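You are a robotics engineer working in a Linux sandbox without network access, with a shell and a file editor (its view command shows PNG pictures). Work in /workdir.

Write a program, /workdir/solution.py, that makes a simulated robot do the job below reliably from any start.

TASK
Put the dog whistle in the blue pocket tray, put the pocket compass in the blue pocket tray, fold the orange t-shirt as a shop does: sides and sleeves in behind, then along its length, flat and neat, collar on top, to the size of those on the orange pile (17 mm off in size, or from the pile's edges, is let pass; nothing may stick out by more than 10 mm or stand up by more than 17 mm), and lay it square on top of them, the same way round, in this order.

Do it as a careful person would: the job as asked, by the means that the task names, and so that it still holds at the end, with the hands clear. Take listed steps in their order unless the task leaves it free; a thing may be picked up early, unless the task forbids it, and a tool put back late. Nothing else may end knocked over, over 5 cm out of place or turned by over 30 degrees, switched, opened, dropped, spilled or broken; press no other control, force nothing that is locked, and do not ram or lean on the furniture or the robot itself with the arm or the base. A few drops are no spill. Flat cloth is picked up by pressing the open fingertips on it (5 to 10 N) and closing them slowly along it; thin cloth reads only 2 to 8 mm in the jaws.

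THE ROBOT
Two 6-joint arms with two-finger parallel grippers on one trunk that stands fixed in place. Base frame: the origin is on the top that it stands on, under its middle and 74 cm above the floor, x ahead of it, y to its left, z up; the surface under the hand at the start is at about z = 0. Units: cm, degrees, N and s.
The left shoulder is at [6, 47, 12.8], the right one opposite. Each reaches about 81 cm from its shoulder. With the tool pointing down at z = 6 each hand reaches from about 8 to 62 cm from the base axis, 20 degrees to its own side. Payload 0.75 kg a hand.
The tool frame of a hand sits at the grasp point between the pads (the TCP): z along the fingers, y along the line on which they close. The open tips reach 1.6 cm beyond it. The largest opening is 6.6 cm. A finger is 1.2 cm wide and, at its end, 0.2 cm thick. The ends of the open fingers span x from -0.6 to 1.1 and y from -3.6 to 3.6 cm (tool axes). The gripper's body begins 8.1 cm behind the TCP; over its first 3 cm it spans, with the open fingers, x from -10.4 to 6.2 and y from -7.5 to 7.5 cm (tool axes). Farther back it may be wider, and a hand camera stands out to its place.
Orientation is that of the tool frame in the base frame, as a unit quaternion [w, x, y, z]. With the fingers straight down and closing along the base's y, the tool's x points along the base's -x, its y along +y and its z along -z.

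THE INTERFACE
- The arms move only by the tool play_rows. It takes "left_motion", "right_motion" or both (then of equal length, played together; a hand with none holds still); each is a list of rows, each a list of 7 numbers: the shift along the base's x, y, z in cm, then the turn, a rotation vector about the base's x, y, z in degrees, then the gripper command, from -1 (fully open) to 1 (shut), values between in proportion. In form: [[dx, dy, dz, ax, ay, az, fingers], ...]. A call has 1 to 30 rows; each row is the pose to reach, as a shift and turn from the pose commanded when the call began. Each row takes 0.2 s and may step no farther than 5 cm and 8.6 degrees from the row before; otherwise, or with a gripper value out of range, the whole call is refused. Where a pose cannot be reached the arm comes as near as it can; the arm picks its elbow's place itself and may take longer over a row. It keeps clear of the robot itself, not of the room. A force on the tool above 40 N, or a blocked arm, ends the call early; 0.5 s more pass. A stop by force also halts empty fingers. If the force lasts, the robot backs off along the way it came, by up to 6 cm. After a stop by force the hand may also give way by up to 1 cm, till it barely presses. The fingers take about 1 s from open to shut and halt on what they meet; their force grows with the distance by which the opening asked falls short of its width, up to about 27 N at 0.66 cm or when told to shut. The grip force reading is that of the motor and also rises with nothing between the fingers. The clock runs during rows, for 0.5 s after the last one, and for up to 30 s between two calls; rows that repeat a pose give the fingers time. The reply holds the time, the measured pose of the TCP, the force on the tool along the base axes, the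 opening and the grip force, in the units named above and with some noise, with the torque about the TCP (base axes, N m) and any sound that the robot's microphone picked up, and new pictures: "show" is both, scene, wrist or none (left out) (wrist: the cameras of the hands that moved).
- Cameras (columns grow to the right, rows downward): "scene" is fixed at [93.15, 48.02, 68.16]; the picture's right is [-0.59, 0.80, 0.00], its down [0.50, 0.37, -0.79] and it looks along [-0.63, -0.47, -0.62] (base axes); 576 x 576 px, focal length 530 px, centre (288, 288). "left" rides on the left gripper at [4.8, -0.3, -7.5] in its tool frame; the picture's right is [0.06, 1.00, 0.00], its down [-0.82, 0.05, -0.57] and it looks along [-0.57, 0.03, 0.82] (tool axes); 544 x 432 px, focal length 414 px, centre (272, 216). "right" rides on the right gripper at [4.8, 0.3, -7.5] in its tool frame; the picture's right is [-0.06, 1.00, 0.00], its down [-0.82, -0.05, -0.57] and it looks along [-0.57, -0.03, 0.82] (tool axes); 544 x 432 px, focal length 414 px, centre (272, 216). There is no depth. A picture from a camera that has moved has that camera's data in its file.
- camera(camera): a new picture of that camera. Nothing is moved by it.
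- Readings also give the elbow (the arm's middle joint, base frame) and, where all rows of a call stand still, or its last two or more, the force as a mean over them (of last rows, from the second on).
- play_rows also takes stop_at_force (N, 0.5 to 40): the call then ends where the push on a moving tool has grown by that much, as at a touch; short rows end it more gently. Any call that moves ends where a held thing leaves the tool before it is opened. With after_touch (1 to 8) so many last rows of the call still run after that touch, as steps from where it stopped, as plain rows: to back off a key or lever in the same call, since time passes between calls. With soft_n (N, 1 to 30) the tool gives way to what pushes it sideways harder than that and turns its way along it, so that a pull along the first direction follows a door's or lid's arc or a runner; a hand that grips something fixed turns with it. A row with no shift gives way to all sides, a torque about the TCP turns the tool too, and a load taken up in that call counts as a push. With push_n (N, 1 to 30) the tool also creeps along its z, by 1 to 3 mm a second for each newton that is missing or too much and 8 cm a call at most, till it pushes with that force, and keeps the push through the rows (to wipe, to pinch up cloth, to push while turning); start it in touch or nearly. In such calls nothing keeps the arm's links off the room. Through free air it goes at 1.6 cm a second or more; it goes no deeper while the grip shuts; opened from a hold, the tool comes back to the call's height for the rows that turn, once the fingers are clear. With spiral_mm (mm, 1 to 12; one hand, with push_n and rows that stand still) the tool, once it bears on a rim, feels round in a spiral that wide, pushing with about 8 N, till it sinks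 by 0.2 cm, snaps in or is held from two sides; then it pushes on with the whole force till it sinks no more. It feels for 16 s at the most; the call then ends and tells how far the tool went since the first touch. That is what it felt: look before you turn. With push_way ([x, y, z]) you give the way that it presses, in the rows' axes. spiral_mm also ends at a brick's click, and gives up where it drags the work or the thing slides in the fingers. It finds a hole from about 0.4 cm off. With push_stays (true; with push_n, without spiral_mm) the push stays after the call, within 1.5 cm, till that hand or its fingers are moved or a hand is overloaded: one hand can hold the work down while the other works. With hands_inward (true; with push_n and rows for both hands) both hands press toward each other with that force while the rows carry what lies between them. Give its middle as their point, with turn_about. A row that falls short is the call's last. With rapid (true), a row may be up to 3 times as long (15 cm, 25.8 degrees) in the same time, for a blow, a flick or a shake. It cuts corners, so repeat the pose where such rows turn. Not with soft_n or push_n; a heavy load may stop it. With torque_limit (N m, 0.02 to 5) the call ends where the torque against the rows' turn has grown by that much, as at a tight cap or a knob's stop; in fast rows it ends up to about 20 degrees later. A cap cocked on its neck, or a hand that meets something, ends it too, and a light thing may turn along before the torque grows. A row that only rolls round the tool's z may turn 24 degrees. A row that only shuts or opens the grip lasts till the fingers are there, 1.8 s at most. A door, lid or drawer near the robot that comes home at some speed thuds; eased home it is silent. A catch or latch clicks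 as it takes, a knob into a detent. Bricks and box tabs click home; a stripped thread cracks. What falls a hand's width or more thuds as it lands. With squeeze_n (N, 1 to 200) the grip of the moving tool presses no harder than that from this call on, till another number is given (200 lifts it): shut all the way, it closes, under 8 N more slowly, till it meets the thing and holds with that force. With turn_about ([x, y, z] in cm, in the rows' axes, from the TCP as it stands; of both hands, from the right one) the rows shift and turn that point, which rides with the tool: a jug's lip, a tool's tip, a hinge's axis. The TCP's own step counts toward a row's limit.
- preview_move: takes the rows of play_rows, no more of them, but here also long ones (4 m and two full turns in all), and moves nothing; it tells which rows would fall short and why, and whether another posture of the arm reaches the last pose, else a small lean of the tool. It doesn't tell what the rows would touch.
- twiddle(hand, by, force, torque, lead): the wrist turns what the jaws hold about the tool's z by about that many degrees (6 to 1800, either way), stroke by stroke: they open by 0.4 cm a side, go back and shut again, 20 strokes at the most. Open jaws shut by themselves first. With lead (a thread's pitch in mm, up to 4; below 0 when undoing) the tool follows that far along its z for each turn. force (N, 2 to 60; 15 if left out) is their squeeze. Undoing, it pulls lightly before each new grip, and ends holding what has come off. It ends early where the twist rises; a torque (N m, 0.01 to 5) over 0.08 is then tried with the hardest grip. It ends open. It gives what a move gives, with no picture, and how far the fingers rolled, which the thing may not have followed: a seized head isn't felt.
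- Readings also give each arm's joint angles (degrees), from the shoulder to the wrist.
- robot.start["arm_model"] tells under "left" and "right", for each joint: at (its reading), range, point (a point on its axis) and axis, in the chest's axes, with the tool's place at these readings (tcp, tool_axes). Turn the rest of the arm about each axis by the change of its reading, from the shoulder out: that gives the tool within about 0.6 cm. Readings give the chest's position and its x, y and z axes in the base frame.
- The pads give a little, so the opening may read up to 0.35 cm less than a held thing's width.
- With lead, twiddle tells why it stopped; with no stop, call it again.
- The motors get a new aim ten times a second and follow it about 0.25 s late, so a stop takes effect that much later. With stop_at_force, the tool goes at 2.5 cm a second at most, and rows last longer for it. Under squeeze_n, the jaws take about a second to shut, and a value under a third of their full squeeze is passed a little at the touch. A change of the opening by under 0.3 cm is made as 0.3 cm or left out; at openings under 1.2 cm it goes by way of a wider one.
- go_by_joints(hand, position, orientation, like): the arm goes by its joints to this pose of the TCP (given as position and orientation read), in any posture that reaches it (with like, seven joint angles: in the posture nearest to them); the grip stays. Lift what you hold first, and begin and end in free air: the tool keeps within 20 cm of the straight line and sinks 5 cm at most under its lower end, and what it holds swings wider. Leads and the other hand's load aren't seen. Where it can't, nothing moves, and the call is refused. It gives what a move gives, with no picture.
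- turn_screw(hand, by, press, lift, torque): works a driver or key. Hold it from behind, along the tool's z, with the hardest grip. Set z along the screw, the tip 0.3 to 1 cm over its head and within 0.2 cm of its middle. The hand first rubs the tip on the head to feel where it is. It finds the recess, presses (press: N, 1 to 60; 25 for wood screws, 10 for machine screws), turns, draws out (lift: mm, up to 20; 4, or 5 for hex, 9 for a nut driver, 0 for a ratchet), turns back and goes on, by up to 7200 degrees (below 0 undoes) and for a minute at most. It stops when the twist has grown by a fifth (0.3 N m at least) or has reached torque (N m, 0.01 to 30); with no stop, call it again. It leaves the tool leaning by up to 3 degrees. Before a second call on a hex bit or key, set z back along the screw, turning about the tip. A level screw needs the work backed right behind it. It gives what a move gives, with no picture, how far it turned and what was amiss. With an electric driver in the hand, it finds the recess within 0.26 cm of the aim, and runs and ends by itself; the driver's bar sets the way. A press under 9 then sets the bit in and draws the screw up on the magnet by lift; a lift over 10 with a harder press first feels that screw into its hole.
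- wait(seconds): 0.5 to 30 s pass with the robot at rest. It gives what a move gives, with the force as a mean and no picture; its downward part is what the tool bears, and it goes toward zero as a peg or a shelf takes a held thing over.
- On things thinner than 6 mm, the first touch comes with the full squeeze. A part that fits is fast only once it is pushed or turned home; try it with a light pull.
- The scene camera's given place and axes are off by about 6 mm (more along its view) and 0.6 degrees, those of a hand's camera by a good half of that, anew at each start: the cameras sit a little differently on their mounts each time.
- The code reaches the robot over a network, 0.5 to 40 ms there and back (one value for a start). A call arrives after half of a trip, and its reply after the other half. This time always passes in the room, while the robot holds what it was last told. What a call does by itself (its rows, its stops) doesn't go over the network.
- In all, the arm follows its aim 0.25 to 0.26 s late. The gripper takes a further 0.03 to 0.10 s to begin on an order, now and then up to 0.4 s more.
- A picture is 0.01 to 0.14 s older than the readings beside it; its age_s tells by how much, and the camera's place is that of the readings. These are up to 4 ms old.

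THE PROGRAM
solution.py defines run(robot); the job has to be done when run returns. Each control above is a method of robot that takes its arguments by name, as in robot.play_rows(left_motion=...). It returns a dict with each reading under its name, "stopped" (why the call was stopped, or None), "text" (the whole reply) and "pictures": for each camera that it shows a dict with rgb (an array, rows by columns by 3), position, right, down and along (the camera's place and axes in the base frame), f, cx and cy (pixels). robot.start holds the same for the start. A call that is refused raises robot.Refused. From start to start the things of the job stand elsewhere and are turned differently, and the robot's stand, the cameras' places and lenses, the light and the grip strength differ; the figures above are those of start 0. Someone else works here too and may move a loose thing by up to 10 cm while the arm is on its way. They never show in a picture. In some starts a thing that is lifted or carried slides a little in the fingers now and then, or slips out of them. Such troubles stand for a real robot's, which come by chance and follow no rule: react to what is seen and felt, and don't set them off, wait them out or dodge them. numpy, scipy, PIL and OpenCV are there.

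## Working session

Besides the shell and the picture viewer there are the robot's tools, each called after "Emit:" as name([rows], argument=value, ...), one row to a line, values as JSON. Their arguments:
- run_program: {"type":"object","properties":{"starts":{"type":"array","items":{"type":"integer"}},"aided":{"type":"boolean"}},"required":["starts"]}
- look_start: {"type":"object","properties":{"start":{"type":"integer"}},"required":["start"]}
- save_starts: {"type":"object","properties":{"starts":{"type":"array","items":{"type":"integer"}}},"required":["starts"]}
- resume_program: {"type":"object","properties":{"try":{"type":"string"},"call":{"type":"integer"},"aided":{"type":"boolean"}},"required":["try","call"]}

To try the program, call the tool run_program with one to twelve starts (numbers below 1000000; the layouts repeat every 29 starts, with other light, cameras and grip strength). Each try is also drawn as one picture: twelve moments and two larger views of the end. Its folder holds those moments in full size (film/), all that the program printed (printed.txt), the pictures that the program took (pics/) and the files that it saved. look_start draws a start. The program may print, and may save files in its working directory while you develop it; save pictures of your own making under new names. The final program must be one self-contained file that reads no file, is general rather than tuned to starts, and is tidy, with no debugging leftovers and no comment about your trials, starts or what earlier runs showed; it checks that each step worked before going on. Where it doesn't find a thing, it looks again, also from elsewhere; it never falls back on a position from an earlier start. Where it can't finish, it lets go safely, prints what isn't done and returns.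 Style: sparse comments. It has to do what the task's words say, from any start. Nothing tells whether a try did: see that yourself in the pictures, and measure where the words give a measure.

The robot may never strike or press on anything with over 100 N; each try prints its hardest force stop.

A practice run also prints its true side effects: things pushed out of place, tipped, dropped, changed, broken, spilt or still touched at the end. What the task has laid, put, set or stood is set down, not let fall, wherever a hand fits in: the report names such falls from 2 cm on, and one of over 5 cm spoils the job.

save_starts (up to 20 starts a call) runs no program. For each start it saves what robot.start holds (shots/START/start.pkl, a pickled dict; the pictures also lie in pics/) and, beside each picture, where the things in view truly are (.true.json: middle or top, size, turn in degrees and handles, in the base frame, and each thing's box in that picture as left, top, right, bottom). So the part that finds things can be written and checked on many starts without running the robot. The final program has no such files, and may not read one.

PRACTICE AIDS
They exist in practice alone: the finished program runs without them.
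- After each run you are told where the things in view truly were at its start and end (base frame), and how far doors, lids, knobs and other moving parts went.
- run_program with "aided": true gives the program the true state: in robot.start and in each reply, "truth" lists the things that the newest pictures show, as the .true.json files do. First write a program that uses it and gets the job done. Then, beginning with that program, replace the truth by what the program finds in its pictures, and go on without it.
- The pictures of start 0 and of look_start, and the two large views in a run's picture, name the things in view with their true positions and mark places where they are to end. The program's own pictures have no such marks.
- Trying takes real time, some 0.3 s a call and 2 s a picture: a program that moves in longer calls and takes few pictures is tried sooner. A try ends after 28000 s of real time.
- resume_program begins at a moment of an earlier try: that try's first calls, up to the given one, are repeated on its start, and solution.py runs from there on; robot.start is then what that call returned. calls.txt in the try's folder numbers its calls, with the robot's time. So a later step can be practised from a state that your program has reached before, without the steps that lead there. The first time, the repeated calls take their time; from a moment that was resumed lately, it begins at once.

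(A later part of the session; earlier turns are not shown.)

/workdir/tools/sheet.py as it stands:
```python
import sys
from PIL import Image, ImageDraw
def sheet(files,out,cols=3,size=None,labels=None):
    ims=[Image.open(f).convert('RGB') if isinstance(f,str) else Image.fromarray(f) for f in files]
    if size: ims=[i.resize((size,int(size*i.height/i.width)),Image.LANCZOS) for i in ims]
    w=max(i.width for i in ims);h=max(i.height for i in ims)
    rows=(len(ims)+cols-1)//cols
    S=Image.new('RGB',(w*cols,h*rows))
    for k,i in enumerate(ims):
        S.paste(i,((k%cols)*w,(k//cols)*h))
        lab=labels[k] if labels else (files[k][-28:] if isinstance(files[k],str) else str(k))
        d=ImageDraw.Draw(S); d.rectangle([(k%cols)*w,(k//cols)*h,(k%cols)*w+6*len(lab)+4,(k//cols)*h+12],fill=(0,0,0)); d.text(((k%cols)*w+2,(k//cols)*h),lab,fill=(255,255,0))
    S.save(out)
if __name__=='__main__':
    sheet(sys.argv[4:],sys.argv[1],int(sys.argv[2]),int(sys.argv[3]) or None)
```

```bash
cd /workdir; cat dev/shirt.py dev/cloth.py
```

```text
# Half the flat shirt as (across, down from the collar's tips), from the neck round to the middle of the hem.
HALF = np.array([(0, 1.3), (3, 1.0), (5.4, 0), (14, 4.9), (25.2, 12.5), (19.5, 20.4), (16, 19.1), (15.75, 43), (0, 43)])
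CUFF, HEM = HALF[4], HALF[7]


def resampled(polygon, step=0.5):
    """Evenly spaced points on a closed line, with their outward normals and the corner each lies past."""
    ring = np.vstack([polygon, polygon[:1]])
    run = np.r_[0, np.cumsum(np.linalg.norm(np.diff(ring, axis=0), axis=1))]
    at_run = np.arange(0, run[-1], step)
    points = np.stack([np.interp(at_run, run, ring[:, k]) for k in range(2)], 1)
    way = np.roll(points, -2, 0) - np.roll(points, 2, 0)
    way *= np.sign(cv2.contourArea(np.float32(points), True)) / (np.linalg.norm(way, axis=1, keepdims=True) + 1e-9)
    return points, way[:, ::-1] * (1, -1), np.searchsorted(run, at_run, "right") - 1


PATTERN, PATTERN_NORMALS, _ = resampled(np.vstack([HALF, HALF[-2:0:-1] * (-1, 1)]))


class Sheet:
    """The loose shirt as it lies: its cells, and the points and normals of its outline where that is in view."""

    def __init__(self, shots, pile, front, z=0.4):
        points, normals, ink = [np.zeros((0, 2))], [np.zeros((0, 2))], [0]
        votes = seen = 0
        for shot in shots:
            cloth, hidden = shot.cloth(), shot.hidden()
            votes, seen = votes + shot.cam.plan(cloth & ~hidden, z), seen + shot.cam.plan(~hidden, z)
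            printed = shot.cam.plan(shot.printed() & grown(cloth, -4) & ~hidden, z) > 0.5
            ink.append((printed & (pile.outside(GRID) > 5)).sum() * CELL ** 2)
            for ring in cv2.findContours(cloth.astype(np.uint8), cv2.RETR_EXTERNAL, cv2.CHAIN_APPROX_NONE)[0]:
                if len(ring) > 40:
                    ring = ring[:, 0]
                    p, n, source = resampled(shot.cam.ground(ndimage.gaussian_filter1d(ring.astype(float), 1.5, 0, mode="wrap"), z))
                    keep = ~grown(hidden, 3)[ring[source, 1], ring[source, 0]] & (pile.outside(p) > 1.5) & (np.abs(p) < (front - 0.5, 70)).all(1)
                    points.append(p[keep])
                    normals.append(n[keep])
        self.points, self.normals, self.ink, self.front = np.vstack(points), np.vstack(normals), max(ink), front
        found = pieces((votes > 0.55 * np.maximum(seen, 1)) & (pile.outside(GRID) > 1.5) & (GRID[..., 0] < front + 2), 300)
        self.cells = sum(found, np.zeros(GRID.shape[:2], bool))
        self.gaps = np.vstack([GRID[grown(self.cells, 3) & (seen < 0.5) & (GRID[..., 0] < front)], vec(-99, 0)])
        self.area = self.cells.sum() * CELL ** 2

    def outline(self, scale):
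        """Points round the cloth, with the arms that reach `scale` cm along the outline from each and its normals."""
        ring = max(cv2.findContours(self.cells.T.astype(np.uint8), cv2.RETR_EXTERNAL, cv2.CHAIN_APPROX_NONE)[0], key=len)
        points, normals, _ = resampled(CORNER + CELL * ndimage.gaussian_filter1d(ring[:, 0].astype(float), 1.5, 0, mode="wrap"))
        return points, [np.roll(points, k * int(2 * scale), 0) - points for k in (1, -1)], normals

    def corners(self):
        """The outline's corners, each as its tip, the way into the cloth and its angle."""
        points, (a, b), normals = self.outline(3.5)
        opening = np.degrees(np.arccos(np.clip((a * b).sum(1) / (np.linalg.norm(a, axis=1) * np.linalg.norm(b, axis=1) + 1e-9), -1, 1)))
        opening[((a + b) * normals).sum(1) > 0] = 180
        sharp = np.flatnonzero((opening == ndimage.minimum_filter1d(opening, 11, mode="wrap")) & (opening < 130))
        return [(points[k], unit(a[k] + b[k]), opening[k]) for k in sharp if np.linalg.norm(self.gaps - points[k], axis=1).min() > 1.5]

    def corner(self, near, inward, within):
        """The corner that best fits a place and a way into the cloth, if there is one."""
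        fitting = [c for c in self.corners() if norm(c[0] - near) < within and c[1] @ inward > 0.3]
        return min(fitting, key=lambda c: norm(c[0] - near) / within + c[2] / 120 - c[1] @ inward, default=None)

    def lobes(self):
        """What sticks out between two notches of the outline, the narrowest first: its tip and the way into it."""
        points, (a, b), normals = self.outline(2)
        hollow = ((a + b) * normals).sum(1)
        notches = np.flatnonzero((hollow == ndimage.maximum_filter1d(hollow, 9, mode="wrap")) & (hollow > 0.85))
        found = []
        for first, last in zip(notches, np.roll(notches, -1)):
            arc = np.roll(points, -first, 0)[:(last - first - 1) % len(points) + 2]
            height = np.abs((arc - arc[0]) @ left_of(unit(arc[-1] - arc[0])))
            if height.max() > 1.5:
                tip = arc[height.argmax()]
                found.append((len(arc), tip, unit((arc[0] + arc[-1]) / 2 - tip)))
        return [f[1:] for f in sorted(found, key=lambda f: f[0])]


@dataclass(frozen=True)
class Lie:
    """Where the flat pattern lies: the middle between the collar's tips, and the heading down the shirt."""
    top: np.ndarray
    turn: float

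    def axes(self):
        return np.array([along(self.turn - 90), along(self.turn)])

    def place(self, uv):
        return self.top + np.asarray(uv) @ self.axes()

    def local(self, points):
        return (points - self.top) @ self.axes().T

    def paired(self, sheet, within, pattern=(PATTERN, PATTERN_NORMALS)):
        tree = cKDTree(np.c_[self.local(sheet.points), 1.5 * within * sheet.normals @ self.axes().T])
        distance, index = tree.query(np.c_[pattern[0], 1.5 * within * pattern[1]])
        return distance < within + 0.2, index

    def refined(self, sheet, pattern=(PATTERN, PATTERN_NORMALS)):
        lie = self
        for within in (2.5, 2.0, 1.5, 1.0, 1.0, 0.7):
            hit, index = lie.paired(sheet, within, pattern)
            arm, normal = pattern[0][hit] @ lie.axes(), pattern[1][hit] @ lie.axes()
            slope = np.c_[normal, np.radians(arm[:, 0] * normal[:, 1] - arm[:, 1] * normal[:, 0])]
            off = ((sheet.points[index[hit]] - lie.top - arm) * normal).sum(1)
            step = np.linalg.solve(slope.T @ slope + 0.5 * np.eye(3), slope.T @ off)
            lie = Lie(lie.top + step[:2], lie.turn + step[2])
        return lie


def best_lie(sheet):
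    """The place of the flat pattern that explains most of the outline."""
    guesses = []
    for turn in range(0, 360, 5):
        axes = Lie(vec(0, 0), turn).axes()
        i, j = np.nonzero(sheet.normals[::2] @ (PATTERN_NORMALS[::2] @ axes).T > 0.96)
        votes = blur(np.histogram2d(*(sheet.points[::2][i] - PATTERN[::2][j] @ axes).T, 160, [(-50, 110), (-60, 100)])[0], 0.8)
        guesses.append((votes.max(), turn, np.unravel_index(votes.argmax(), votes.shape) + vec(-49.5, -59.5)))
    lies = [Lie(top, turn).refined(sheet) for _, turn, top in sorted(guesses, key=lambda g: -g[0])[:14]]
    return max(lies, key=lambda lie: matched(lie, sheet))


def part(near, radius):
    keep = np.linalg.norm(PATTERN - near, axis=1) < radius
    return PATTERN[keep], PATTERN_NORMALS[keep]


def matched(lie, sheet, pattern=(PATTERN, PATTERN_NORMALS), within=0.8):
    """The share of the pattern's outline, as far as it is on the table, that is found in the pictures."""
    on_table = lie.place(pattern[0])[:, 0] < sheet.front - 1
    return float((lie.paired(sheet, within, pattern)[0] & on_table).sum() / max(on_table.sum(), 0.6 * len(on_table)))


TIPS = 1.6


@dataclass(frozen=True)
class Grip:
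    """A pinch at the cloth's edge: one fingertip stands `depth` inside the edge, the other on the table."""
    edge: np.ndarray
    inward: np.ndarray
    depth: float = 2.8
    skew: float = 60.0

    def held(self):
        return self.edge + self.depth * self.inward

    def closing(self, pose):
        """The way along which the fingers close, pointing into the cloth."""
        way = left_of(along(pose.yaw))
        return way * np.sign(way @ self.inward)

    def askew(self, pose, way):
        return wrap(heading(self.closing(pose)) - heading(way), 180)


def tips_of(pose):
    return pose.p + TIPS * pose.axes()[:, 2]


def posed(tips, yaw, lean, gap=0.0):
    pose = Pose(tips, yaw, vec(*lean), gap)
    return pose.to(tips - TIPS * pose.axes()[:, 2])


def above(hand, pose, height):
    return eased(hand, pose.up(height))


def clear_of_each_other(choices):
    """From each hand's (cost, pose, shift) the cheapest poses that leave room between the arms, or None."""
    ranked = [sorted(found, key=lambda f: f[0])[:50] for found in choices.values()]
    for choice in sorted(product(*ranked), key=lambda c: sum(f[0] for f in c)):
        poses = {h: f[1] for h, f in zip(choices, choice)}
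        if len(poses) == 1 or (room(poses) > 2 and room({h: q.to(q.p + shift) for h, (_, q, shift) in zip(choices, choice)}) > 1.5
                               and room({h: above(h, q, 9) for h, q in poses.items()}) > 2):
            return poses
    return None


def in_the_way(pose, obstacles):
    """How much nearer than it should the hand comes to things on the table, given as boxes with their heights."""
    fingers = [(x, side * (pose.gap / 2 + out), z) for side in (1, -1) for x, out, z in ((0, 0.3, 1.6), (-1, 1.6, -2), (1, 1.6, -2), (0, 3, -5))]
    points = pose.p + np.vstack([fingers, BODY]) @ pose.axes().T
    return max((np.minimum(height + 1 - points[:, 2], 0.7 - box.outside(points[:, :2])).max() for box, height in obstacles), default=0)


def effort(arms, hand, pose, shift):
    """Zero where the hand can easily go from the pose by `shift`."""
    for q in (pose, pose.to(pose.p + shift)):
        if strain(hand, q) > 2:
            return np.inf
    return max(0, *(max(strain(hand, q), 3 * in_the_way(q, arms.obstacles.values())) for q in (pose, pose.to(pose.p + shift))))


def pinch_choices(arms, hand, grip, then, flip):
    b, gap = bearing(hand, grip.edge), grip.depth + 1.0
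    for skew, half_turn in product(np.arange(-grip.skew, grip.skew + 1, 10), (90, 270)):
        closing = along(heading(grip.inward) + skew)
        yaw = b + wrap(heading(closing) + half_turn - b)
        askew = 0 if flip is None else wrap(heading(closing) - heading(flip), 180)
        awkward = (skew / (25 if flip is None else 50)) ** 2 + (askew / 35) ** 2 + 0.004 * abs(yaw - b)
        awkward += 0.2 * max(0, abs(yaw - b) - 135, abs(yaw + then - 2 * askew - b) - 135)
        for lean in range(-30, 49, 6) if abs(askew) < 62 or grip.skew < 20 else ():
            pose = posed(at(grip.held() - gap / 2 * closing, 0.01 * abs(lean)), yaw, lean * along(yaw), gap)
            cost = effort(arms, hand, pose, at(gap / 2 * closing, 0))
            if cost <= 2:
                yield cost + awkward + (lean / 25) ** 2, pose, at(gap / 2 * closing, 0)


def pinch_poses(arms, grips, then=0.0, flip=None, goals=None):
    """Poses with both fingertips on the table, from which the cloth can be turned by `then` and flipped along `flip`."""
    swings = {h: wrap(bearing(h, goals[h]) - bearing(h, g.edge)) if goals else 0 for h, g in grips.items()}
    return clear_of_each_other({h: list(pinch_choices(arms, h, g, then - swings[h], flip)) for h, g in grips.items()})


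def come_down(arms, poses):
    idle = [h for h in HANDS if h not in poses and arms.aim[h].gap > 0]
    arms.go(raised(arms, [*poses, *idle], 14), parked(*idle, *(h for h in poses if len(poses) > 1 and arms.aim[h].p[2] > 33)) or {},
            {h: above(h, q, 9) for h, q in poses.items()}, {**{h: q.up(2.8) for h, q in poses.items()}, "pace": 3.5})
    arms.settle(poses, 0.35, (1, 1, 0))


def pinch(arms, grips, poses):
    """Presses the open fingertips down and closes the outer one up to the one that stands on the cloth."""
    if poses is None:
        raise Mishap("the cloth is out of reach")
    come_down(arms, poses)
    shut = {h: q.to(q.p + at(SHIFT * q.gap * grips[h].closing(q), 0)).but(gap=0) for h, q in poses.items()}
    arms.move({h: q.up(0.1) for h, q in poses.items()}, {**poses, "rows": 3}, {h: poses[h].blend(q, 0.3).but(gap=0) for h, q in shut.items()},
              {**shut, "rows": 2}, shut, push_n=6, push_way=[0, 0, -1])
    check_hold(arms, poses)


SHIFT = 0.4


def check_hold(arms, hands):
    if min(arms.gap(h) for h in hands) < 0.05:
        raise Mishap("a hand has no cloth in it")


def tipped(hand, tips, yaw, lean=(0.0, 0.0), gap=0.0):
    """The pose that has the fingertips at a point; the hand leans as far as it must to keep clear and to reach."""
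    pose = posed(tips, yaw, lean, gap)
    for k, post in enumerate((vec(0, 0), SHOULDER[hand][:2])):
        for _ in range(16):
            if cramp(hand, pose)[k] > 0:
                pose = posed(tips, yaw, pose.lean + 3 * unit(post - tips[:2]), gap)
    return posed(tips, yaw, eased(hand, pose).lean, gap)


def guided(arms, tracks, turns=None, leans=None):
    """Legs that take the fingertips along their tracks while the hands turn and change over to the given leans."""
    def pose(hand, tips, t):
        now = arms.aim[hand]
        return tipped(hand, tips, now.yaw + t * (turns or {}).get(hand, 0), (1 - t) * now.lean + t * (leans or {}).get(hand, vec(0, 0)))
    count = len(next(iter(tracks.values())))
    return [roomy({h: pose(h, track[i], (i + 1) / count) for h, track in tracks.items()}) for i in range(count)]


def roomy(poses):
    """Leans two hands away from each other about their fingertips till there is room between them."""
    for _ in range(12):
        if len(poses) < 2 or room(poses) > 2:
            break
        poses = {h: posed(tips_of(q), q.yaw, q.lean + 3 * unit((poses[other(h)].p - q.p)[:2]), q.gap) for h, q in poses.items()}
    return poses


def abreast(middles, across, span):
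    """Tracks for both hands, `span` apart on either side of a middle track."""
    across = np.broadcast_to(across, (len(middles), 2))
    return {h: [p + at(side * span / 2 * a, 0) for p, a in zip(middles, across)] for h, side in zip(HANDS, (1, -1))}


def release_choices(arms, hand, tips, yaw, inward, most):
    for tilt, side in product(range(most, -31, -10), range(-48, 49, 6)):
        pose = posed(tips, yaw, tilt * inward + side * left_of(inward))
        cost = effort(arms, hand, pose, at(-2 * inward, 0.5))
        if cost <= 2:
            yield cost + (most - tilt) / 12 + (side / 25) ** 2, pose, at(-2 * inward, 0.5)


def release_poses(arms, ends, yaws, inwards, most=35):
    """Poses that point the fingers toward the cloth as far as can be, so that what they hold falls flat."""
    return clear_of_each_other({h: list(release_choices(arms, h, ends[h], yaws[h], inwards[h], most)) for h in ends})


def let_go(arms, ways, stroke=2.5, gap=1.8):
    """Opens each hand a little while it strokes on along its way, and lifts it."""
    def leg(on, up):
        return {h: tipped(h, tips_of(arms.aim[h]) + at(on * way, up), arms.aim[h].yaw, arms.aim[h].lean, gap) for h, way in ways.items()}
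    arms.move(leg(0, 0), {**leg(stroke, 0.6), "rows": 2}, leg(stroke, 9))


def hoist(arms, middle, across, span, leans=None, twists=None):
    """Lifts the cloth between the hands till it hangs below `middle`, with the line between them along `across`."""
    left, right = (tips_of(arms.aim[h]) for h in HANDS)
    start, turn = (left + right) / 2, wrap(heading(across) - heading(left - right))
    steps = np.linspace(0, 1, 6)[1:]
    middles = [at(start + t * (middle - start), start[2] + t ** 0.7 * (middle - start)[2]) for t in steps]
    widths = [(1 - t) * norm(left - right) / span + t for t in steps]
    tracks = abreast(middles, [w * along(heading(left - right) + t * turn) for t, w in zip(steps, widths)], span)
    arms.move(*guided(arms, tracks, {h: turn + (twists or {}).get(h, 0) for h in HANDS}, leans), pace=4.4)
    check_hold(arms, HANDS)


ARC = ((1, 1), (0.83, 0.9), (0.64, 0.75), (0.42, 0.55), (0.22, 0.35), (0.08, 0.16), (0, 0))


def sweep(end, way, height, travel):
    """Points of a track that comes down to `end` from `height` above it and `travel` before it."""
    return [end + at(-back * travel * way, up * height) for back, up in ARC]


def give_up_hold(arms):
    """Lowers whatever is held to the table's middle and lets it go."""
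    held = [h for h in HANDS if arms.aim[h].gap == 0 and arms.gap(h) > 0.05 and arms.aim[h].p[2] > 6]
    for h in HANDS:
        if h not in held:
            arms.move({h: arms.aim[h].but(gap=4)}, {h: raised(arms, [h], 14)[h].but(gap=4)})
            arms.go(parked(h))
    if held:
        tips = {h: tips_of(arms.aim[h]) for h in held}
        shift = vec(28, 10) - np.mean(list(tips.values()), 0)[:2]
        arms.move(*[{h: tipped(h, at(p[:2] + shift, z or p[2]), arms.aim[h].yaw, arms.aim[h].lean) for h, p in tips.items()} for z in (None, 2.5)])
        let_go(arms, {h: vec(0, 0) for h in held})


@dataclass(frozen=True)
class Site:
    pile: Box
    front: float
    right: float


def free_side(pile, tray):
    """The least y at which cloth lies clear of the pile and the tray."""
    return max(box.point(*(box.size / 2 * (a, b)))[1] for box in (pile, tray) for a in (-1, 1) for b in (-1, 1))


def look_over(arms, site, centre, distance=64, z=0.4):
    """The loose shirt, seen from above by both hands and again wherever a finger or the picture's edge cuts it off."""
    shots = []
    for hand in ("left", "right", "left", "right"):
        hand = hand if centre[1] < 20 else "left"
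        arms.go(raised(arms, HANDS, 12), {**parked(other(hand)), hand: view_pose(hand, centre, distance, arms.aim[hand])})
        shots.append(arms.look(hand))
        sheet = Sheet(shots, site.pile, z)
        if sheet.area < 100:
            centre = vec(32, 30 - 20 * len(shots))
        elif len(sheet.gaps) > 1:
            centre, distance = np.median(sheet.gaps, 0), min(distance, 50)
        elif len(shots) > 1 or centre[1] >= 20:
            break
    if sheet.area < 100:
        raise Unfinished("the t-shirt is not to be seen")
    return sheet


def lay_crosswise(arms, site, span):
    """Hangs the shirt up between the hands and lays it down trailing, toward the trunk."""
    track = sweep(vec(19, max(site.right + 4, -13) + span / 2, 1), vec(-1, 0), 35, 37)
    hoist(arms, track[0], vec(0, 1), span)
    arms.move(*guided(arms, abreast(track[1:], vec(0, 1), span)), pace=4.4)
    check_hold(arms, HANDS)
    let_go(arms, {"left": vec(0, 1), "right": vec(0, -1)})


def take(arms, grips, then=0.0, flip=None):
    poses = pinch_poses(arms, grips, then, flip)
    pinch(arms, grips, poses)
    return poses


def shake_out(arms, site, end):
    """Trails the shirt from one end, takes the far tip as well and lays it down stretched between the two."""
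    take(arms, {"left": Grip(*end[:2], 3.2)})
    goal = vec(min(34, site.front - 20), 52, 2.5)
    track = sweep(goal, vec(0, 1), 51, 56)
    start = tips_of(arms.aim["left"])
    arms.move(*guided(arms, {"left": [at(0.7 * start + 0.3 * track[0], 30), *track]}), pace=4.4)
    tag('bundle')
    bundle = Sheet([survey(arms, "right", vec(goal[0], 14), 56)], site.pile)
    check_hold(arms, ["left"])
    tips = bundle.corners() if bundle.area > 50 else []
    if not tips:
        raise Mishap("the far tip is not to be seen")
    tip, inward, _ = max(tips, key=lambda c: norm(c[0] - goal[:2]))
    take(arms, {"right": Grip(tip, inward)})
    lay_crosswise(arms, site, min(45, norm(tip - goal[:2]) + 4))


def cuff_of(sheet, lie, side, within=8):
    across, down = lie.axes() * [[side], [1]]
    return sheet.corner(lie.place(CUFF * (side, 1)), -across, within)


def hem_of(sheet, lie, side, within=6):
    across, down = lie.axes() * [[side], [1]]
    return sheet.corner(lie.place(HEM * (side, 1)), -unit(across + down), within)


def by_hand(corners, depth=2.8):
    """Grips for two corners, the left hand taking the one that lies nearer to it."""
    if any(c is None for c in corners):
        return None
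    corners = sorted(corners, key=lambda c: norm(c[0] - SHOULDER["left"][:2]) - norm(c[0] - SHOULDER["right"][:2]))
    return {h: Grip(*c[:2], depth) for h, c in zip(HANDS, corners)}


def turn_needed(grips):
    return wrap(90 - heading(grips["left"].edge - grips["right"].edge))


def lay_by_cuffs(arms, site, sheet, lie):
    grips = by_hand([cuff_of(sheet, lie, side, 9) for side in (1, -1)])
    poses = grips and norm(grips["left"].edge - grips["right"].edge) > 36 and pinch_poses(arms, grips, turn_needed(grips))
    if poses:
        pinch(arms, grips, poses)
        lay_crosswise(arms, site, 45)
    return bool(poses)


def flat_hem(sheet, lie):
    """Grips for the hem's corners, if the lower body lies flat."""
    grips = by_hand([hem_of(sheet, lie, side, 8) for side in (1, -1)])
    if grips and matched(lie, sheet, part(vec(0, 43), 20)) > 0.55 and 27 < norm(grips["left"].edge - grips["right"].edge) < 35:
        return grips
    return None


def lay_by_hem(arms, site, grips):
    """Lifts the shirt by its hem and lays it down on its other face, the hem by the trunk."""
    line = grips["left"].held() - grips["right"].held()
    poses = take(arms, grips, turn_needed(grips), left_of(line))
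    twists = {h: -grips[h].askew(q, left_of(line)) for h, q in poses.items()}
    y, span = max(6, site.right + 23), norm(line) + 1.2
    hoist(arms, vec(58, y, 46), vec(0, 1), span, twists=twists)
    tracks = abreast([vec(58, y, 42.5), *sweep(vec(14.5, y, 0.8), vec(-1, 0), 37.5, 42)], vec(0, 1), span)
    inwards = {h: along(twists[h]) for h in HANDS}
    ends = release_poses(arms, {h: t[-1] for h, t in tracks.items()}, {h: arms.aim[h].yaw + twists[h] for h in HANDS}, inwards)
    arms.move(*guided(arms, tracks, twists, ends and {h: q.lean for h, q in ends.items()}), pace=4.8)
    check_hold(arms, HANDS)
    let_go(arms, {h: -way for h, way in inwards.items()}, 2.0)
```

```bash
cd /workdir; cat dev/fold.py dev/dev.py old/dev_020/e16.py
```

```text
def page_turn(start, end, rise=0.7, count=8):
    """A track over a fold line, low enough not to lift what stays on the table."""
    height = rise * norm((end - start)[:2]) / 2 + 0.6
    return [start + (end - start) * (1 - np.cos(a)) / 2 + height * np.sin(a) * UP for a in np.linspace(0, np.pi, count + 1)[1:]]


def mirrored(v, normal):
    return v - 2 * (v @ normal) * normal


def rotated(v, by):
    return norm(v) * along(heading(v) + by)


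def turn_over(arms, grips, way, tracks, turn=0.0, tilt=35, gap=1.8, stroke=2.0):
    """Pinches the cloth and takes it along the tracks, so that it is flipped along `way` and then turned; false if out of reach."""
    poses = pinch_poses(arms, grips, turn, way, {h: t[-1] for h, t in tracks.items()})
    if not poses:
        return False
    turns = {h: turn - 2 * grips[h].askew(q, way) for h, q in poses.items()}
    inwards = {h: rotated(mirrored(grips[h].closing(q), way), turn) for h, q in poses.items()}
    final = release_poses(arms, {h: t[-1] for h, t in tracks.items()}, {h: q.yaw + turns[h] for h, q in poses.items()}, inwards, tilt)
    if not final:
        return False
    log('* turn', {h: (round(q.yaw), q.lean.round(), round(turns[h]), final[h].lean.round()) for h, q in poses.items()})
    pinch(arms, grips, poses)
    if PEEK: peek(arms, grips)
    legs = guided(arms, tracks, turns, {h: q.lean for h, q in final.items()})
    if PEEK:
        arms.move(*legs[:5], pace=3.2); peek(arms, grips); legs = legs[5:]
    arms.move(*legs, pace=3.2)
    arms.settle(poses, 0.4, (1, 1, 0))
    check_hold(arms, poses)
    if PEEK: peek(arms, grips)
    let_go(arms, {h: -inward for h, inward in inwards.items()}, stroke, gap)
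    return True


PEEK = []


def fold_side(arms, sheet, lie, side, at_cuff, at_hem):
    """Folds one side with its sleeve over the back, at the given distances from the shirt's middle."""
    across, down = lie.axes() * [[side], [1]]
    sleeve = [c for c in sheet.corners() if (c[0] - lie.top) @ down < 26 and (c[0] - lie.top) @ across > 16]
    points = sheet.outline(1)[0]
    points = points[(points - lie.top) @ down < 26]
    cuff = max(sleeve, key=lambda c: c[0] @ (across - 0.3 * down), default=(points[(points @ across).argmax()], -across))
    hem = hem_of(sheet, lie, side)
    if hem is None:
        raise Mishap("the side does not lie flat")
    own = HANDS[int(across[1] < 0)]
    grips = {own: Grip(*cuff[:2]), other(own): Grip(hem[0], -unit(across + down))}
    lines = {own: lie.top + at_cuff * across, other(own): lie.top + at_hem * across}
    tracks = {h: page_turn(at(g.held(), 0.3), at(lines[h] + mirrored(g.held() - lines[h], across), 1.0)) for h, g in grips.items()}
    if not turn_over(arms, grips, -across, tracks):
        raise Mishap("the side is out of reach")


def slide_cloth(arms, moves):
    """Presses the fingertips on the cloth and draws it over the table; `moves` gives each hand's start and end."""
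    def choices(hand, start, end):
        for roll, lean in product(range(-40, 41, 20), range(-12, 49, 6)):
            yaw = bearing(hand, start) + roll
            pose = posed(at(start, 0.3), yaw, lean * along(yaw), 3.0)
            cost = effort(arms, hand, pose, at(end - start, 0))
            if cost <= 2:
                yield cost + (roll / 40) ** 2 + (lean / 25) ** 2, pose, at(end - start, 0)
    poses = clear_of_each_other({h: list(choices(h, *m)) for h, m in moves.items()})
    if not poses:
        raise Mishap("the cloth is out of reach")
    come_down(arms, poses)
    ends = {h: q.to(q.p + at(moves[h][1] - moves[h][0], 0)) for h, q in poses.items()}
    arms.move({h: q.up(0.1) for h, q in poses.items()}, {**poses, "rows": 3}, {**ends, "pace": 1.5}, ends, push_n=4, push_way=[0, 0, -1])
    arms.move(raised(arms, HANDS, 10))


def strip_of(sheet, down):
    """The box round the cloth, with its axis near `down`."""
    box = box_round(GRID[sheet.cells])
    if abs(box.axis @ down) < 0.7:
        box = Box(box.centre, left_of(box.axis), box.size[::-1])
    return replace(box, axis=box.axis * np.sign(box.axis @ down))


def reach_of(sheet, box, aside=None, ahead=None):
    """The least and greatest extent of the cloth along the box at `aside`, or across it at `ahead`."""
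    local = box.local(GRID[sheet.cells])
    k, place = (1, aside) if ahead is None else (0, ahead)
    run = local[np.abs(local[:, k] - place) < 1, 1 - k]
    if not len(run):
        raise Mishap("the shirt is not folded straight")
    return np.percentile(run, 0.5), np.percentile(run, 99.5)


def end_grips(sheet, box, end, askew, depth=3.0, inset=2.4, behind=None):
    """Grips at both corners of one end of the box, closing `askew` to its axis."""
    grips = {}
    for h, edge, side in zip(HANDS, reach_of(sheet, box, ahead=end * (box.size[0] / 2 - 5)), (1, -1)):
        aside = edge + inset * side
        ahead = reach_of(sheet, box, aside)[end > 0] - end * inset / np.tan(np.radians(max(askew, 38))) if behind is None else end * (box.size[0] / 2 - behind)
        inward = -end * np.cos(np.radians(askew)) * box.axis + side * np.sin(np.radians(askew)) * left_of(box.axis)
        grips[h] = Grip(box.point(ahead, aside) - depth * inward, inward, depth, 10)
    return grips


def fold_length(arms, sheet, strip, askew, short=3.4):
    """Folds the hem up to the shoulders."""
    grips = end_grips(sheet, strip, 1, askew)
    line = strip.point(short / 2, 0)
    spreads = {h: 0.4 * side * left_of(strip.axis) for h, side in zip(HANDS, (-1, 1))}
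    tracks = {h: page_turn(at(g.held() + spreads[h], 0.3), at(line + mirrored(g.held() + spreads[h] - line, strip.axis), 2.0)) for h, g in grips.items()}
    if not turn_over(arms, grips, -strip.axis, tracks):
        raise Mishap("the hem is out of reach")


PILE = vec(22.9, 18.9)
PILE_TOP = 4.2
FOLDED_HALF = np.array([(0, -10), (3, -10.3), (5.3, -11.3), (8.9, -9.2), (8.6, 9.3), (7.3, 10.6)])
FOLDED = resampled(np.vstack([FOLDED_HALF, FOLDED_HALF[:0:-1] * (-1, 1)]))[:2]


def lay_on_pile(arms, grips, packet, pile, tilt):
    """Lifts the packet by one end and lays it on the pile with its other face up."""
    held = {h: packet.local(g.held()) for h, g in grips.items()}
    ahead, aside = np.mean(list(held.values()), 0)
    end, span = np.sign(ahead), abs(held["left"][1] - held["right"][1]) + 1.0
    hang, way = packet.size[0] / 2 + abs(ahead), -end * packet.axis
    start = at(packet.point(ahead, aside), 0.3)
    rise = [start + at(0.9 * (1 - np.cos(a)) * hang * way, np.sin(a) * hang) for a in np.radians((20, 45, 75))]
    lay = sweep(at(pile.point(ahead, 0), PILE_TOP + 1.6), end * pile.axis, hang + 1.5, hang + 2.5)
    turn = wrap(heading(pile.axis) - heading(-packet.axis))
    middles = [*rise, at(0.5 * (rise[-1] + lay[0]), lay[0][2] + 1), *lay]
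    acrosses = [rotated(left_of(-packet.axis), turn * min(1, i / 4)) for i in range(len(middles))]
    if not turn_over(arms, grips, way, abreast(middles, acrosses, span), turn, tilt, 3.0, 2.5):
        raise Mishap("the pile is out of reach")


def ring_of(box, step=1.0):
    return resampled(np.array([box.point(*(box.size / 2 * s)) for s in ((1, 1), (1, -1), (-1, -1), (-1, 1))]), step)[:2]


def see_pile(arms, guess, z=3.4):
    """The pile's place, from a look straight down on it."""
    nowhere = Box(vec(-99, 0), vec(1, 0), vec(0, 0))
    shots = []
    for distance in (44, 54):
        shots.append(survey(arms, "right", guess.centre, distance))
        sheet = Sheet(shots, nowhere, z)
        lie = max((Lie(guess.centre + shift, heading(guess.axis)).refined(sheet, FOLDED) for shift in product((-3, 0, 3), repeat=2)),
                  key=lambda lie: matched(lie, sheet, FOLDED))
        if matched(lie, sheet, FOLDED) > 0.6:
            return Box(lie.top, along(lie.turn), PILE)
    raise Mishap("the pile is not where it should be")


def between(a, b, t):
    return Box(a.centre + t * (b.centre - a.centre), rotated(a.axis, t * wrap(heading(b.axis) - heading(a.axis))), a.size)


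def clearance(box, others):
    posts = [box.outside(p) - r for p, r in ((vec(0, 0), 5), (SHOULDER["right"][:2], 10))]
    return min(*posts, *(min(o.outside(ring_of(box, 2)[0]).min(), box.outside(ring_of(o, 2)[0]).min()) for o in others))


def route(start, goal, others):
    """Places for the pile to pass on its way, so that it keeps clear of the other things."""
    def cost(stops):
        legs = list(zip([start, *stops], stops))
        tight = sum(max(0, 2 - clearance(between(a, b, t), others)) ** 2 for a, b in legs for t in np.linspace(0, 1, 7)) / len(legs)
        return sum(norm(b.centre - a.centre) + 1 for a, b in legs) + 4 * tight
    half = between(start, goal, 0.5)
    return min([[goal]] + [[replace(half, centre=half.centre + shift), goal] for shift in product(range(-12, 13, 4), repeat=2)], key=cost)


def slide_pile(arms, pile, goal, others, top=PILE_TOP):
    """Presses the open fingertips on the pile and steers it over the table."""
    stops = [pile, *route(pile, goal, others)]
    yaws = heading(pile.axis) + np.unwrap([heading(b.axis) - heading(pile.axis) for b in stops], period=360)
    tips = [at(box.point(0, 0), top) for box in stops]
    lean = min(range(-24, 49, 4), key=lambda l: abs(l) + 5 * max(0, *(strain("right", posed(p, yaw, l * along(yaw), OPEN)) for p, yaw in zip(tips, yaws))))
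    poses = [{"right": posed(p, yaw, lean * along(yaw), OPEN)} for p, yaw in zip(tips, yaws)]
    log('* slide', [b.centre for b in stops], lean)
    come_down(arms, poses[0])
    arms.move({"right": poses[0]["right"].up(0.1)}, {**poses[0], "rows": 4}, *({**q, "pace": 1.8} for q in poses[1:]), poses[-1], push_n=5, push_way=[0, 0, -1])
    arms.go(raised(arms, ["right"], 18))

import os, time, pickle, re, traceback
LOG = open("log.txt", "w") if os.path.exists("printed.txt") else None
START = int(re.findall(r"start(\d+)", os.getcwd())[-1]) if "start" in os.getcwd() else -1
T0 = time.time()


def log(*a):
    print(*a, file=LOG, flush=True)


np.set_printoptions(precision=1, suppress=True)
_move, _settle, _look = Arms.move, Arms.settle, Arms.look
NSHOT = [0]
TAG = [""]


def tag(t):
    TAG[0] = t
    log("==", t)


def state(A, hands, what):
    L = A.last
    log(f" t={L['clock']} r={time.time()-T0:.0f} {what} " + " | ".join(
        f"{h[0]} p={A.read(h).p} e={A.read(h).p - A.aim[h].p} tr={A.trim[h]} F={vec(*L[h + '_force']).round()} w={A.gap(h)}" for h in hands))
    if L["stopped"]: log("   STOP", L["stopped"][:200])
    for l in L["text"].split("\n"):
        if "out of reach" in l or "sound" in l: log("   ", l[:220])


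def move(self, *legs, **options):
    try:
        _move(self, *legs, **options)
    finally:
        state(self, [h for h in HANDS if any(h in l for l in legs)], "push" if "push_n" in options else "move")


def settle(self, hands, *a, **k):
    t = self.last["clock"]
    _settle(self, hands, *a, **k)
    if self.last["clock"] != t: state(self, hands, "settle")


class Spy:
    def __init__(self, robot):
        self._r = robot

    def __getattr__(self, k):
        return getattr(self._r, k)

    def camera(self, camera):
        self.reply = self._r.camera(camera=camera)
        return self.reply


def look(self, name):
    shot = _look(self, name)
    r = {**self.last, **self.robot.reply}
    self.truth = r.get("truth")
    pickle.dump(dict(cam=name, state={k: v for k, v in r.items() if k not in ("pictures", "arm_model", "truth")}, pic=r["pictures"][name],
                     truth=self.truth, tag=TAG[0], errors=self.cal.errors), open(f"shot{NSHOT[0]:03d}.pkl", "wb"))
    pickle.dump({k: getattr(self, k) for k in ("way", "trim", "sent")} | dict(errors=self.cal.errors, aim={h: vars(q) for h, q in self.aim.items()}), open(f"arms{NSHOT[0]:03d}.pkl", "wb"))
    log(f"   shot {NSHOT[0]} {name} {TAG[0]} t={r['clock']}")
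    NSHOT[0] += 1
    return shot


Arms.move, Arms.settle, Arms.look = move, settle, look


def true_shirt(A, cam="scene"):
    A.look(cam)
    t = [t for t in A.truth if t["name"] == "orange t-shirt"][0]
    log("   shirt", {k: t[k] for k in ("own_corners", "neck", "lies_open", "top_z")})
    return np.array(t["own_corners"]), np.array(t["neck"]), np.array(t["centre"])


def truth(A, name):
    return [t for t in A.robot.start.get("truth", []) if t["name"] == name]


def resumed(robot, folder, n):
    A = Arms.__new__(Arms)
    d = pickle.load(open(f"/workdir/runs/{folder}/arms{n:03d}.pkl", "rb"))
    A.robot, A.last, A.settled, A.cal = Spy(robot), robot.start, True, Calibration()
    A.obstacles = {}
    A.cal.errors, A.way, A.trim, A.sent = d["errors"], d["way"], d["trim"], d["sent"]
    A.aim = {h: Pose(**q) for h, q in d["aim"].items()}
    A.look("scene")
    T = [t for t in A.truth if t["name"].startswith("folded")]
    T.sort(key=lambda t: -t["centre"][2])
    return A, Box(vec(*T[0]["centre"][:2]), along(T[0]["yaw"] - 90), vec(22.9, 18.9))


def run(robot):
    try:
        trial(robot)
    except Exception:
        log(traceback.format_exc())
        print("EXC", traceback.format_exc().splitlines()[-1][:100])



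def peek(arms, hands):
    old = TAG[0]
    TAG[0] = 'peek'
    for h in (*hands, 'scene'):
        arms.look(h)
    TAG[0] = old


ORDER = [0, 5, 6, 9, 10, 21, 22, 25, 26, 2, 7, 8]
K = ORDER.index(START % 29) if START % 29 in ORDER else 0


def see(A, site, name, centre, distance=64, z=0.4):
    tag(name)
    sheet = look_over(A, site, centre, distance, z)
    true_shirt(A)
    return sheet


def stereo(A, name, centre):
    tag(name)
    A.go(raised(A, HANDS, 16), parked('left'))
    for dy in (-7, 7):
        q = view_pose('right', centre + (0, dy), 42, A.aim['right'])
        A.go({'right': q}); A.look('right')
    true_shirt(A)


def flatten(A, site, centre):
    rng, cuffs = np.random.default_rng(1), 0
    for attempt in range(4):
        sheet = see(A, site, f'flat{attempt}', centre, 64 if attempt else 46)
        lie = best_lie(sheet)
        log('* area', round(sheet.area), 'cut', round(sheet.cut), 'ink', round(sheet.ink), 'lie', lie.top, round(lie.turn), 'match', round(matched(lie, sheet), 2), 't', A.last['clock'])
        centre = vec(32, 12)
        try:
            hem = attempt and flat_hem(sheet, lie)
            if hem and abs(wrap(lie.turn)) < 60:
                log('* hem lay')
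                lay_by_hem(A, site, hem)
                return
            if cuffs < 2 and not hem and sheet.ink < 10 and matched(lie, sheet) > 0.33 and lay_by_cuffs(A, site, sheet, lie):
                log('* cuffs')
                cuffs += 1
                continue
            cuffs = 0
            ends = sheet.lobes()[:1] if attempt == 0 else [c for c in (cuff_of(sheet, lie, s) for s in (1, -1)) if c is not None and matched(lie, sheet) > 0.33]
            ends = [e for e in ends if pinch_poses(A, {'left': Grip(*e[:2])})] or [e for e in sheet.corners() if pinch_poses(A, {'left': Grip(*e[:2])})]
            end = min(ends, key=lambda e: e[0][1]) if hem or sheet.ink >= 10 else ends[rng.integers(len(ends))]
            log('* shake', end[0])
            shake_out(A, site, end)
        except Mishap as e:
            log('* MISHAP', e)
            give_up_hold(A)
    raise Unfinished('not flat')


def log_pile(A, box):
    A.look('right')
    T = sorted([t for t in A.truth if t['name'].startswith('folded')], key=lambda t: -t['centre'][2])
    log('* pile seen', box.centre, round(heading(box.axis), 1), 'true', [(t['centre'][:2], t['yaw'] - 90) for t in T])


def twice(A, step):
    try:
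        step()
    except Mishap as e:
        log('* MISHAP', e)
        give_up_hold(A)
        step()


def folding(A, site, tray):
    def right():
        sheet = see(A, site, 'spread', vec(33, 8))
        A.lie = lie = best_lie(sheet)
        log('* spread', round(sheet.area), 'ink', round(sheet.ink), 'lie', lie.top, round(lie.turn), 'match', round(matched(lie, sheet), 2))
        if abs(wrap(lie.turn - 180)) > 25 or sheet.ink > 10:
            raise Unfinished('face up')
        fold_side(A, sheet, lie, -1, 9.5, 8.7)
    twice(A, right)
    see(A, site, 'side0', vec(33, 8))
    goal = Lie(vec(56.5, 1), 180)
    slide_cloth(A, {h: (A.lie.place(uv), goal.place(uv)) for h, uv in (('left', (-6.5, 37)), ('right', (-6.5, 8)))})

    def left():
        sheet = see(A, site, 'slid', vec(33, 3))
        pattern = np.vstack([HALF, [(-8.8, 43), (-8.8, 2), (-5.4, 0), (-3, 1)]])
        A.lie = lie = goal.refined(sheet, resampled(pattern)[:2])
        log('* slid', lie, round(matched(lie, sheet, resampled(pattern)[:2]), 2))
        loc = lie.local(GRID[sheet.cells])
        edge = [np.percentile(loc[np.abs(loc[:, 1] - v) < 3, 0], 0.3) for v in (12, 38)]
        log('* right edge', edge)
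        fold_side(A, sheet, lie, 1, edge[0] + 17.6 + 0.7, edge[1] + 17.6 - 0.1)
    twice(A, left)

    def length():
        sheet = see(A, site, 'side1', vec(33, 1), 56, 1.0)
        A.strip = strip = strip_of(sheet, A.lie.axes()[1])
        log('* strip', strip, sheet.area)
        fold_length(A, sheet, strip, (0, 40, 0)[K // 4])
    twice(A, length)
    sheet = see(A, site, 'packet', A.strip.point(-10, 0), 46, 1.5)
    packet = strip_of(sheet, A.strip.axis)
    log('* packet', packet, sheet.area)
    tag('pile')
    A.go(parked('left'))
    home = see_pile(A, site.pile); log_pile(A, home)
    goal = Box(packet.point(packet.size[0] / 2 + 14, 0), -packet.axis, PILE)
    slide_pile(A, home, goal, [tray, packet])
    pile = see_pile(A, goal); log_pile(A, pile)
    A.obstacles['pile'] = pile, PILE_TOP
    PEEK.append(1)
    style = K % 4
    grips = end_grips(sheet, packet, *[(-1, 58, 3.2, 2.6, 5.2), (-1, 30, 3.8, 2.4, 5.2), (-1, 0, 4.2, 2.2, 5.4), (1, 0, 3.0, 2.2)][style])
    if style == 3:
        A.obstacles.pop('pile')
    log('* style', style, K, grips)
    lay_on_pile(A, grips, packet, pile, 45)
    A.obstacles.pop('pile', 0)
    stereo(A, 'piled', pile.centre)
    slide_pile(A, pile, home, [tray], 5.6)
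    stereo(A, 'back', home.centre)


def trial(robot):
    A = Arms(Spy(robot))
    tag('cal')
    shots = first_look(A)
    log('errors', A.cal.errors, np.round([A.cal.tip_doubt(h) for h in HANDS], 2))
    table = Table(shots)
    pile = find_pile(shots, table)
    pile = replace(pile, axis=pile.axis * np.sign(pile.axis[0]))
    tag('stow')
    tray = stow(A, shots, table)
    site = Site(pile, table.edge, free_side(pile, tray))
    A.obstacles = {'pile': (pile, PILE_TOP), 'tray': (tray, 2.8)}
    log('*', site)
    pickle.dump([vars(b) for b in (pile, tray)] + [table.edge], open('site.pkl', 'wb'))
    flatten(A, site, middle(Sheet([s for s in shots if s.cam.p[2] > 35], pile).cells))
    folding(A, site, tray)
```

```bash
cd /workdir; cat tools/lib.py; cat /tmp/q.py; OMP_NUM_THREADS=1 timeout 500 python /tmp/q.py
```

```text
"""exec this to get all pieces plus helpers for saved shots"""
import sys,glob,pickle,re,os,time
sys.path.insert(0,'/workdir/tools')
for _n in 'core cal arms see things shirt cloth fold'.split():
    if os.path.exists(f'/workdir/dev/{_n}.py'): exec(open(f'/workdir/dev/{_n}.py').read())
from shots import load,dirs
from sheet import sheet as contact
np.set_printoptions(precision=1,suppress=True,linewidth=170)
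log=print
def shot_of(s,errors=None):
    t=Shot(s['cam'],{**s['state'],'pictures':{s['cam']:s['pic']}});C=Calibration();C.errors=s['errors'] if errors is None else errors
    t.cam=C.camera(t);t.tag=s['tag'];t.truth=s['truth'];return t
def true_pile(s):
    T=[t for t in s['truth'] if t['name'].startswith('folded')]
    return Box(vec(*T[0]['centre'][:2]),along(T[0]['yaw']-90),vec(22.9,18.9)) if T else Box(vec(0,-90),vec(1,0),vec(1,1))
class Plan:
    def __init__(s,shot,x=(0,64),y=(-16,48),px=6,z=.4):
        s.x,s.y,s.px=x,y,px
        G=np.stack(np.meshgrid(np.arange(x[1],x[0],-1/px),np.arange(y[1],y[0],-1/px),indexing='ij'),-1)
        u=np.clip(shot.cam.pixel(G,z),-9,9999).astype(np.float32);s.im=cv2.remap(shot.rgb,u[...,0],u[...,1],cv2.INTER_CUBIC)
    def uv(s,p): return int(round((s.y[1]-p[1])*s.px)),int(round((s.x[1]-p[0])*s.px))
    def dots(s,P,c=(0,0,255),r=0):
        for p in P: cv2.circle(s.im,s.uv(p),r,c,-1)
    def line(s,P,c=(0,0,255)): cv2.polylines(s.im,[np.array([s.uv(p) for p in P])],True,c)
    def text(s,t,p,c=(0,0,255)): cv2.putText(s.im,t,tuple(np.add(s.uv(p),(-7,4))),0,.4,c)
    def marks(s,truth):
        for t in truth or []:
            if t['name']=='orange t-shirt' and 'own_corners' in t:
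                for n,p in zip(('H0','H1','S2','S3','N'),t['own_corners']+[t['neck']]): s.text(n,p)
import os
os.chdir('/workdir')
for n in 'core cal arms see things shirt'.split(): exec(open(f'/workdir/dev/{n}.py').read())
import sys,glob,pickle;sys.path.insert(0,'tools')
from shots import load,dirs
def shot_of(s,errors=None):
    t=Shot(s['cam'],{**s['state'],'pictures':{s['cam']:s['pic']}});C=Calibration();C.errors=s['errors'] if errors is None else errors
    t.cam=C.camera(t);t.tag=s['tag'];t.truth=s['truth'];return t
for d in ['runs/010_start13','runs/010_start23','runs/010_start3','runs/020_start0','runs/020_start7']:
    S=load(d);e=[s for s in S if s['tag']=='stow'][0]['errors']
    print(d,Table([shot_of(s,e) for s in S if s['tag']=='cal']).edge)
for d in dirs('020','0,5,9,10,21,22,25,26,7,8'):
    out=[]
    for s in load(d):
        if s['tag']!='stow': continue
        sh=shot_of(s);f=sightings(sh,'tray')
        if not f or sh.cam.p[2]<35: continue
        tray=box_round(GRID[f[0]]);T={t['name']:t for t in s['truth']}
        out.append(''.join((k[0].upper() if in_tray(sh,k,tray) else '-')+('1' if n in T and tray.outside(vec(*T[n]['centre'][:2]))<0 else '0') for k,n in(('whistle','dog whistle'),('compass','pocket compass'))))
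    print(d,out)
runs/010_start13 46.5
runs/010_start23 52.0
runs/010_start3 61.5
runs/020_start0 61.25
runs/020_start7 61.5
/workdir/runs/020_start0 ['-0-0', 'W1-0', 'W1-0', 'W1C1']
/workdir/runs/020_start5 ['-0-0', 'W1-0', 'W1-0', 'W1C1']
/workdir/runs/020_start9 ['-0-0', '-0-0', '-0-0', 'W1-0', 'W1-0', 'W1C1']
/workdir/runs/020_start10 ['-0-0', 'W1-0', 'W1-0', 'W1C1']
/workdir/runs/020_start21 ['-0-0', '-0-0', '-0-0', '-0-0', '-0-0', 'W1-0', 'W1-0', 'W1C1']
/workdir/runs/020_start22 ['-0-0', 'W1-0', 'W1-0', 'W1C1']
/workdir/runs/020_start25 ['-0-0', 'W1-0', 'W1-0', 'W1C1']
/workdir/runs/020_start26 ['-0-0', 'W1-0', 'W1-0', 'W1C1']
/workdir/runs/020_start7 ['-0-0', 'W1-0', 'W1-0', 'W1-0', 'W1-0', 'W1C1']
/workdir/runs/020_start8 ['-0-0', 'W1-0', 'W1-0', 'W1C1']
```

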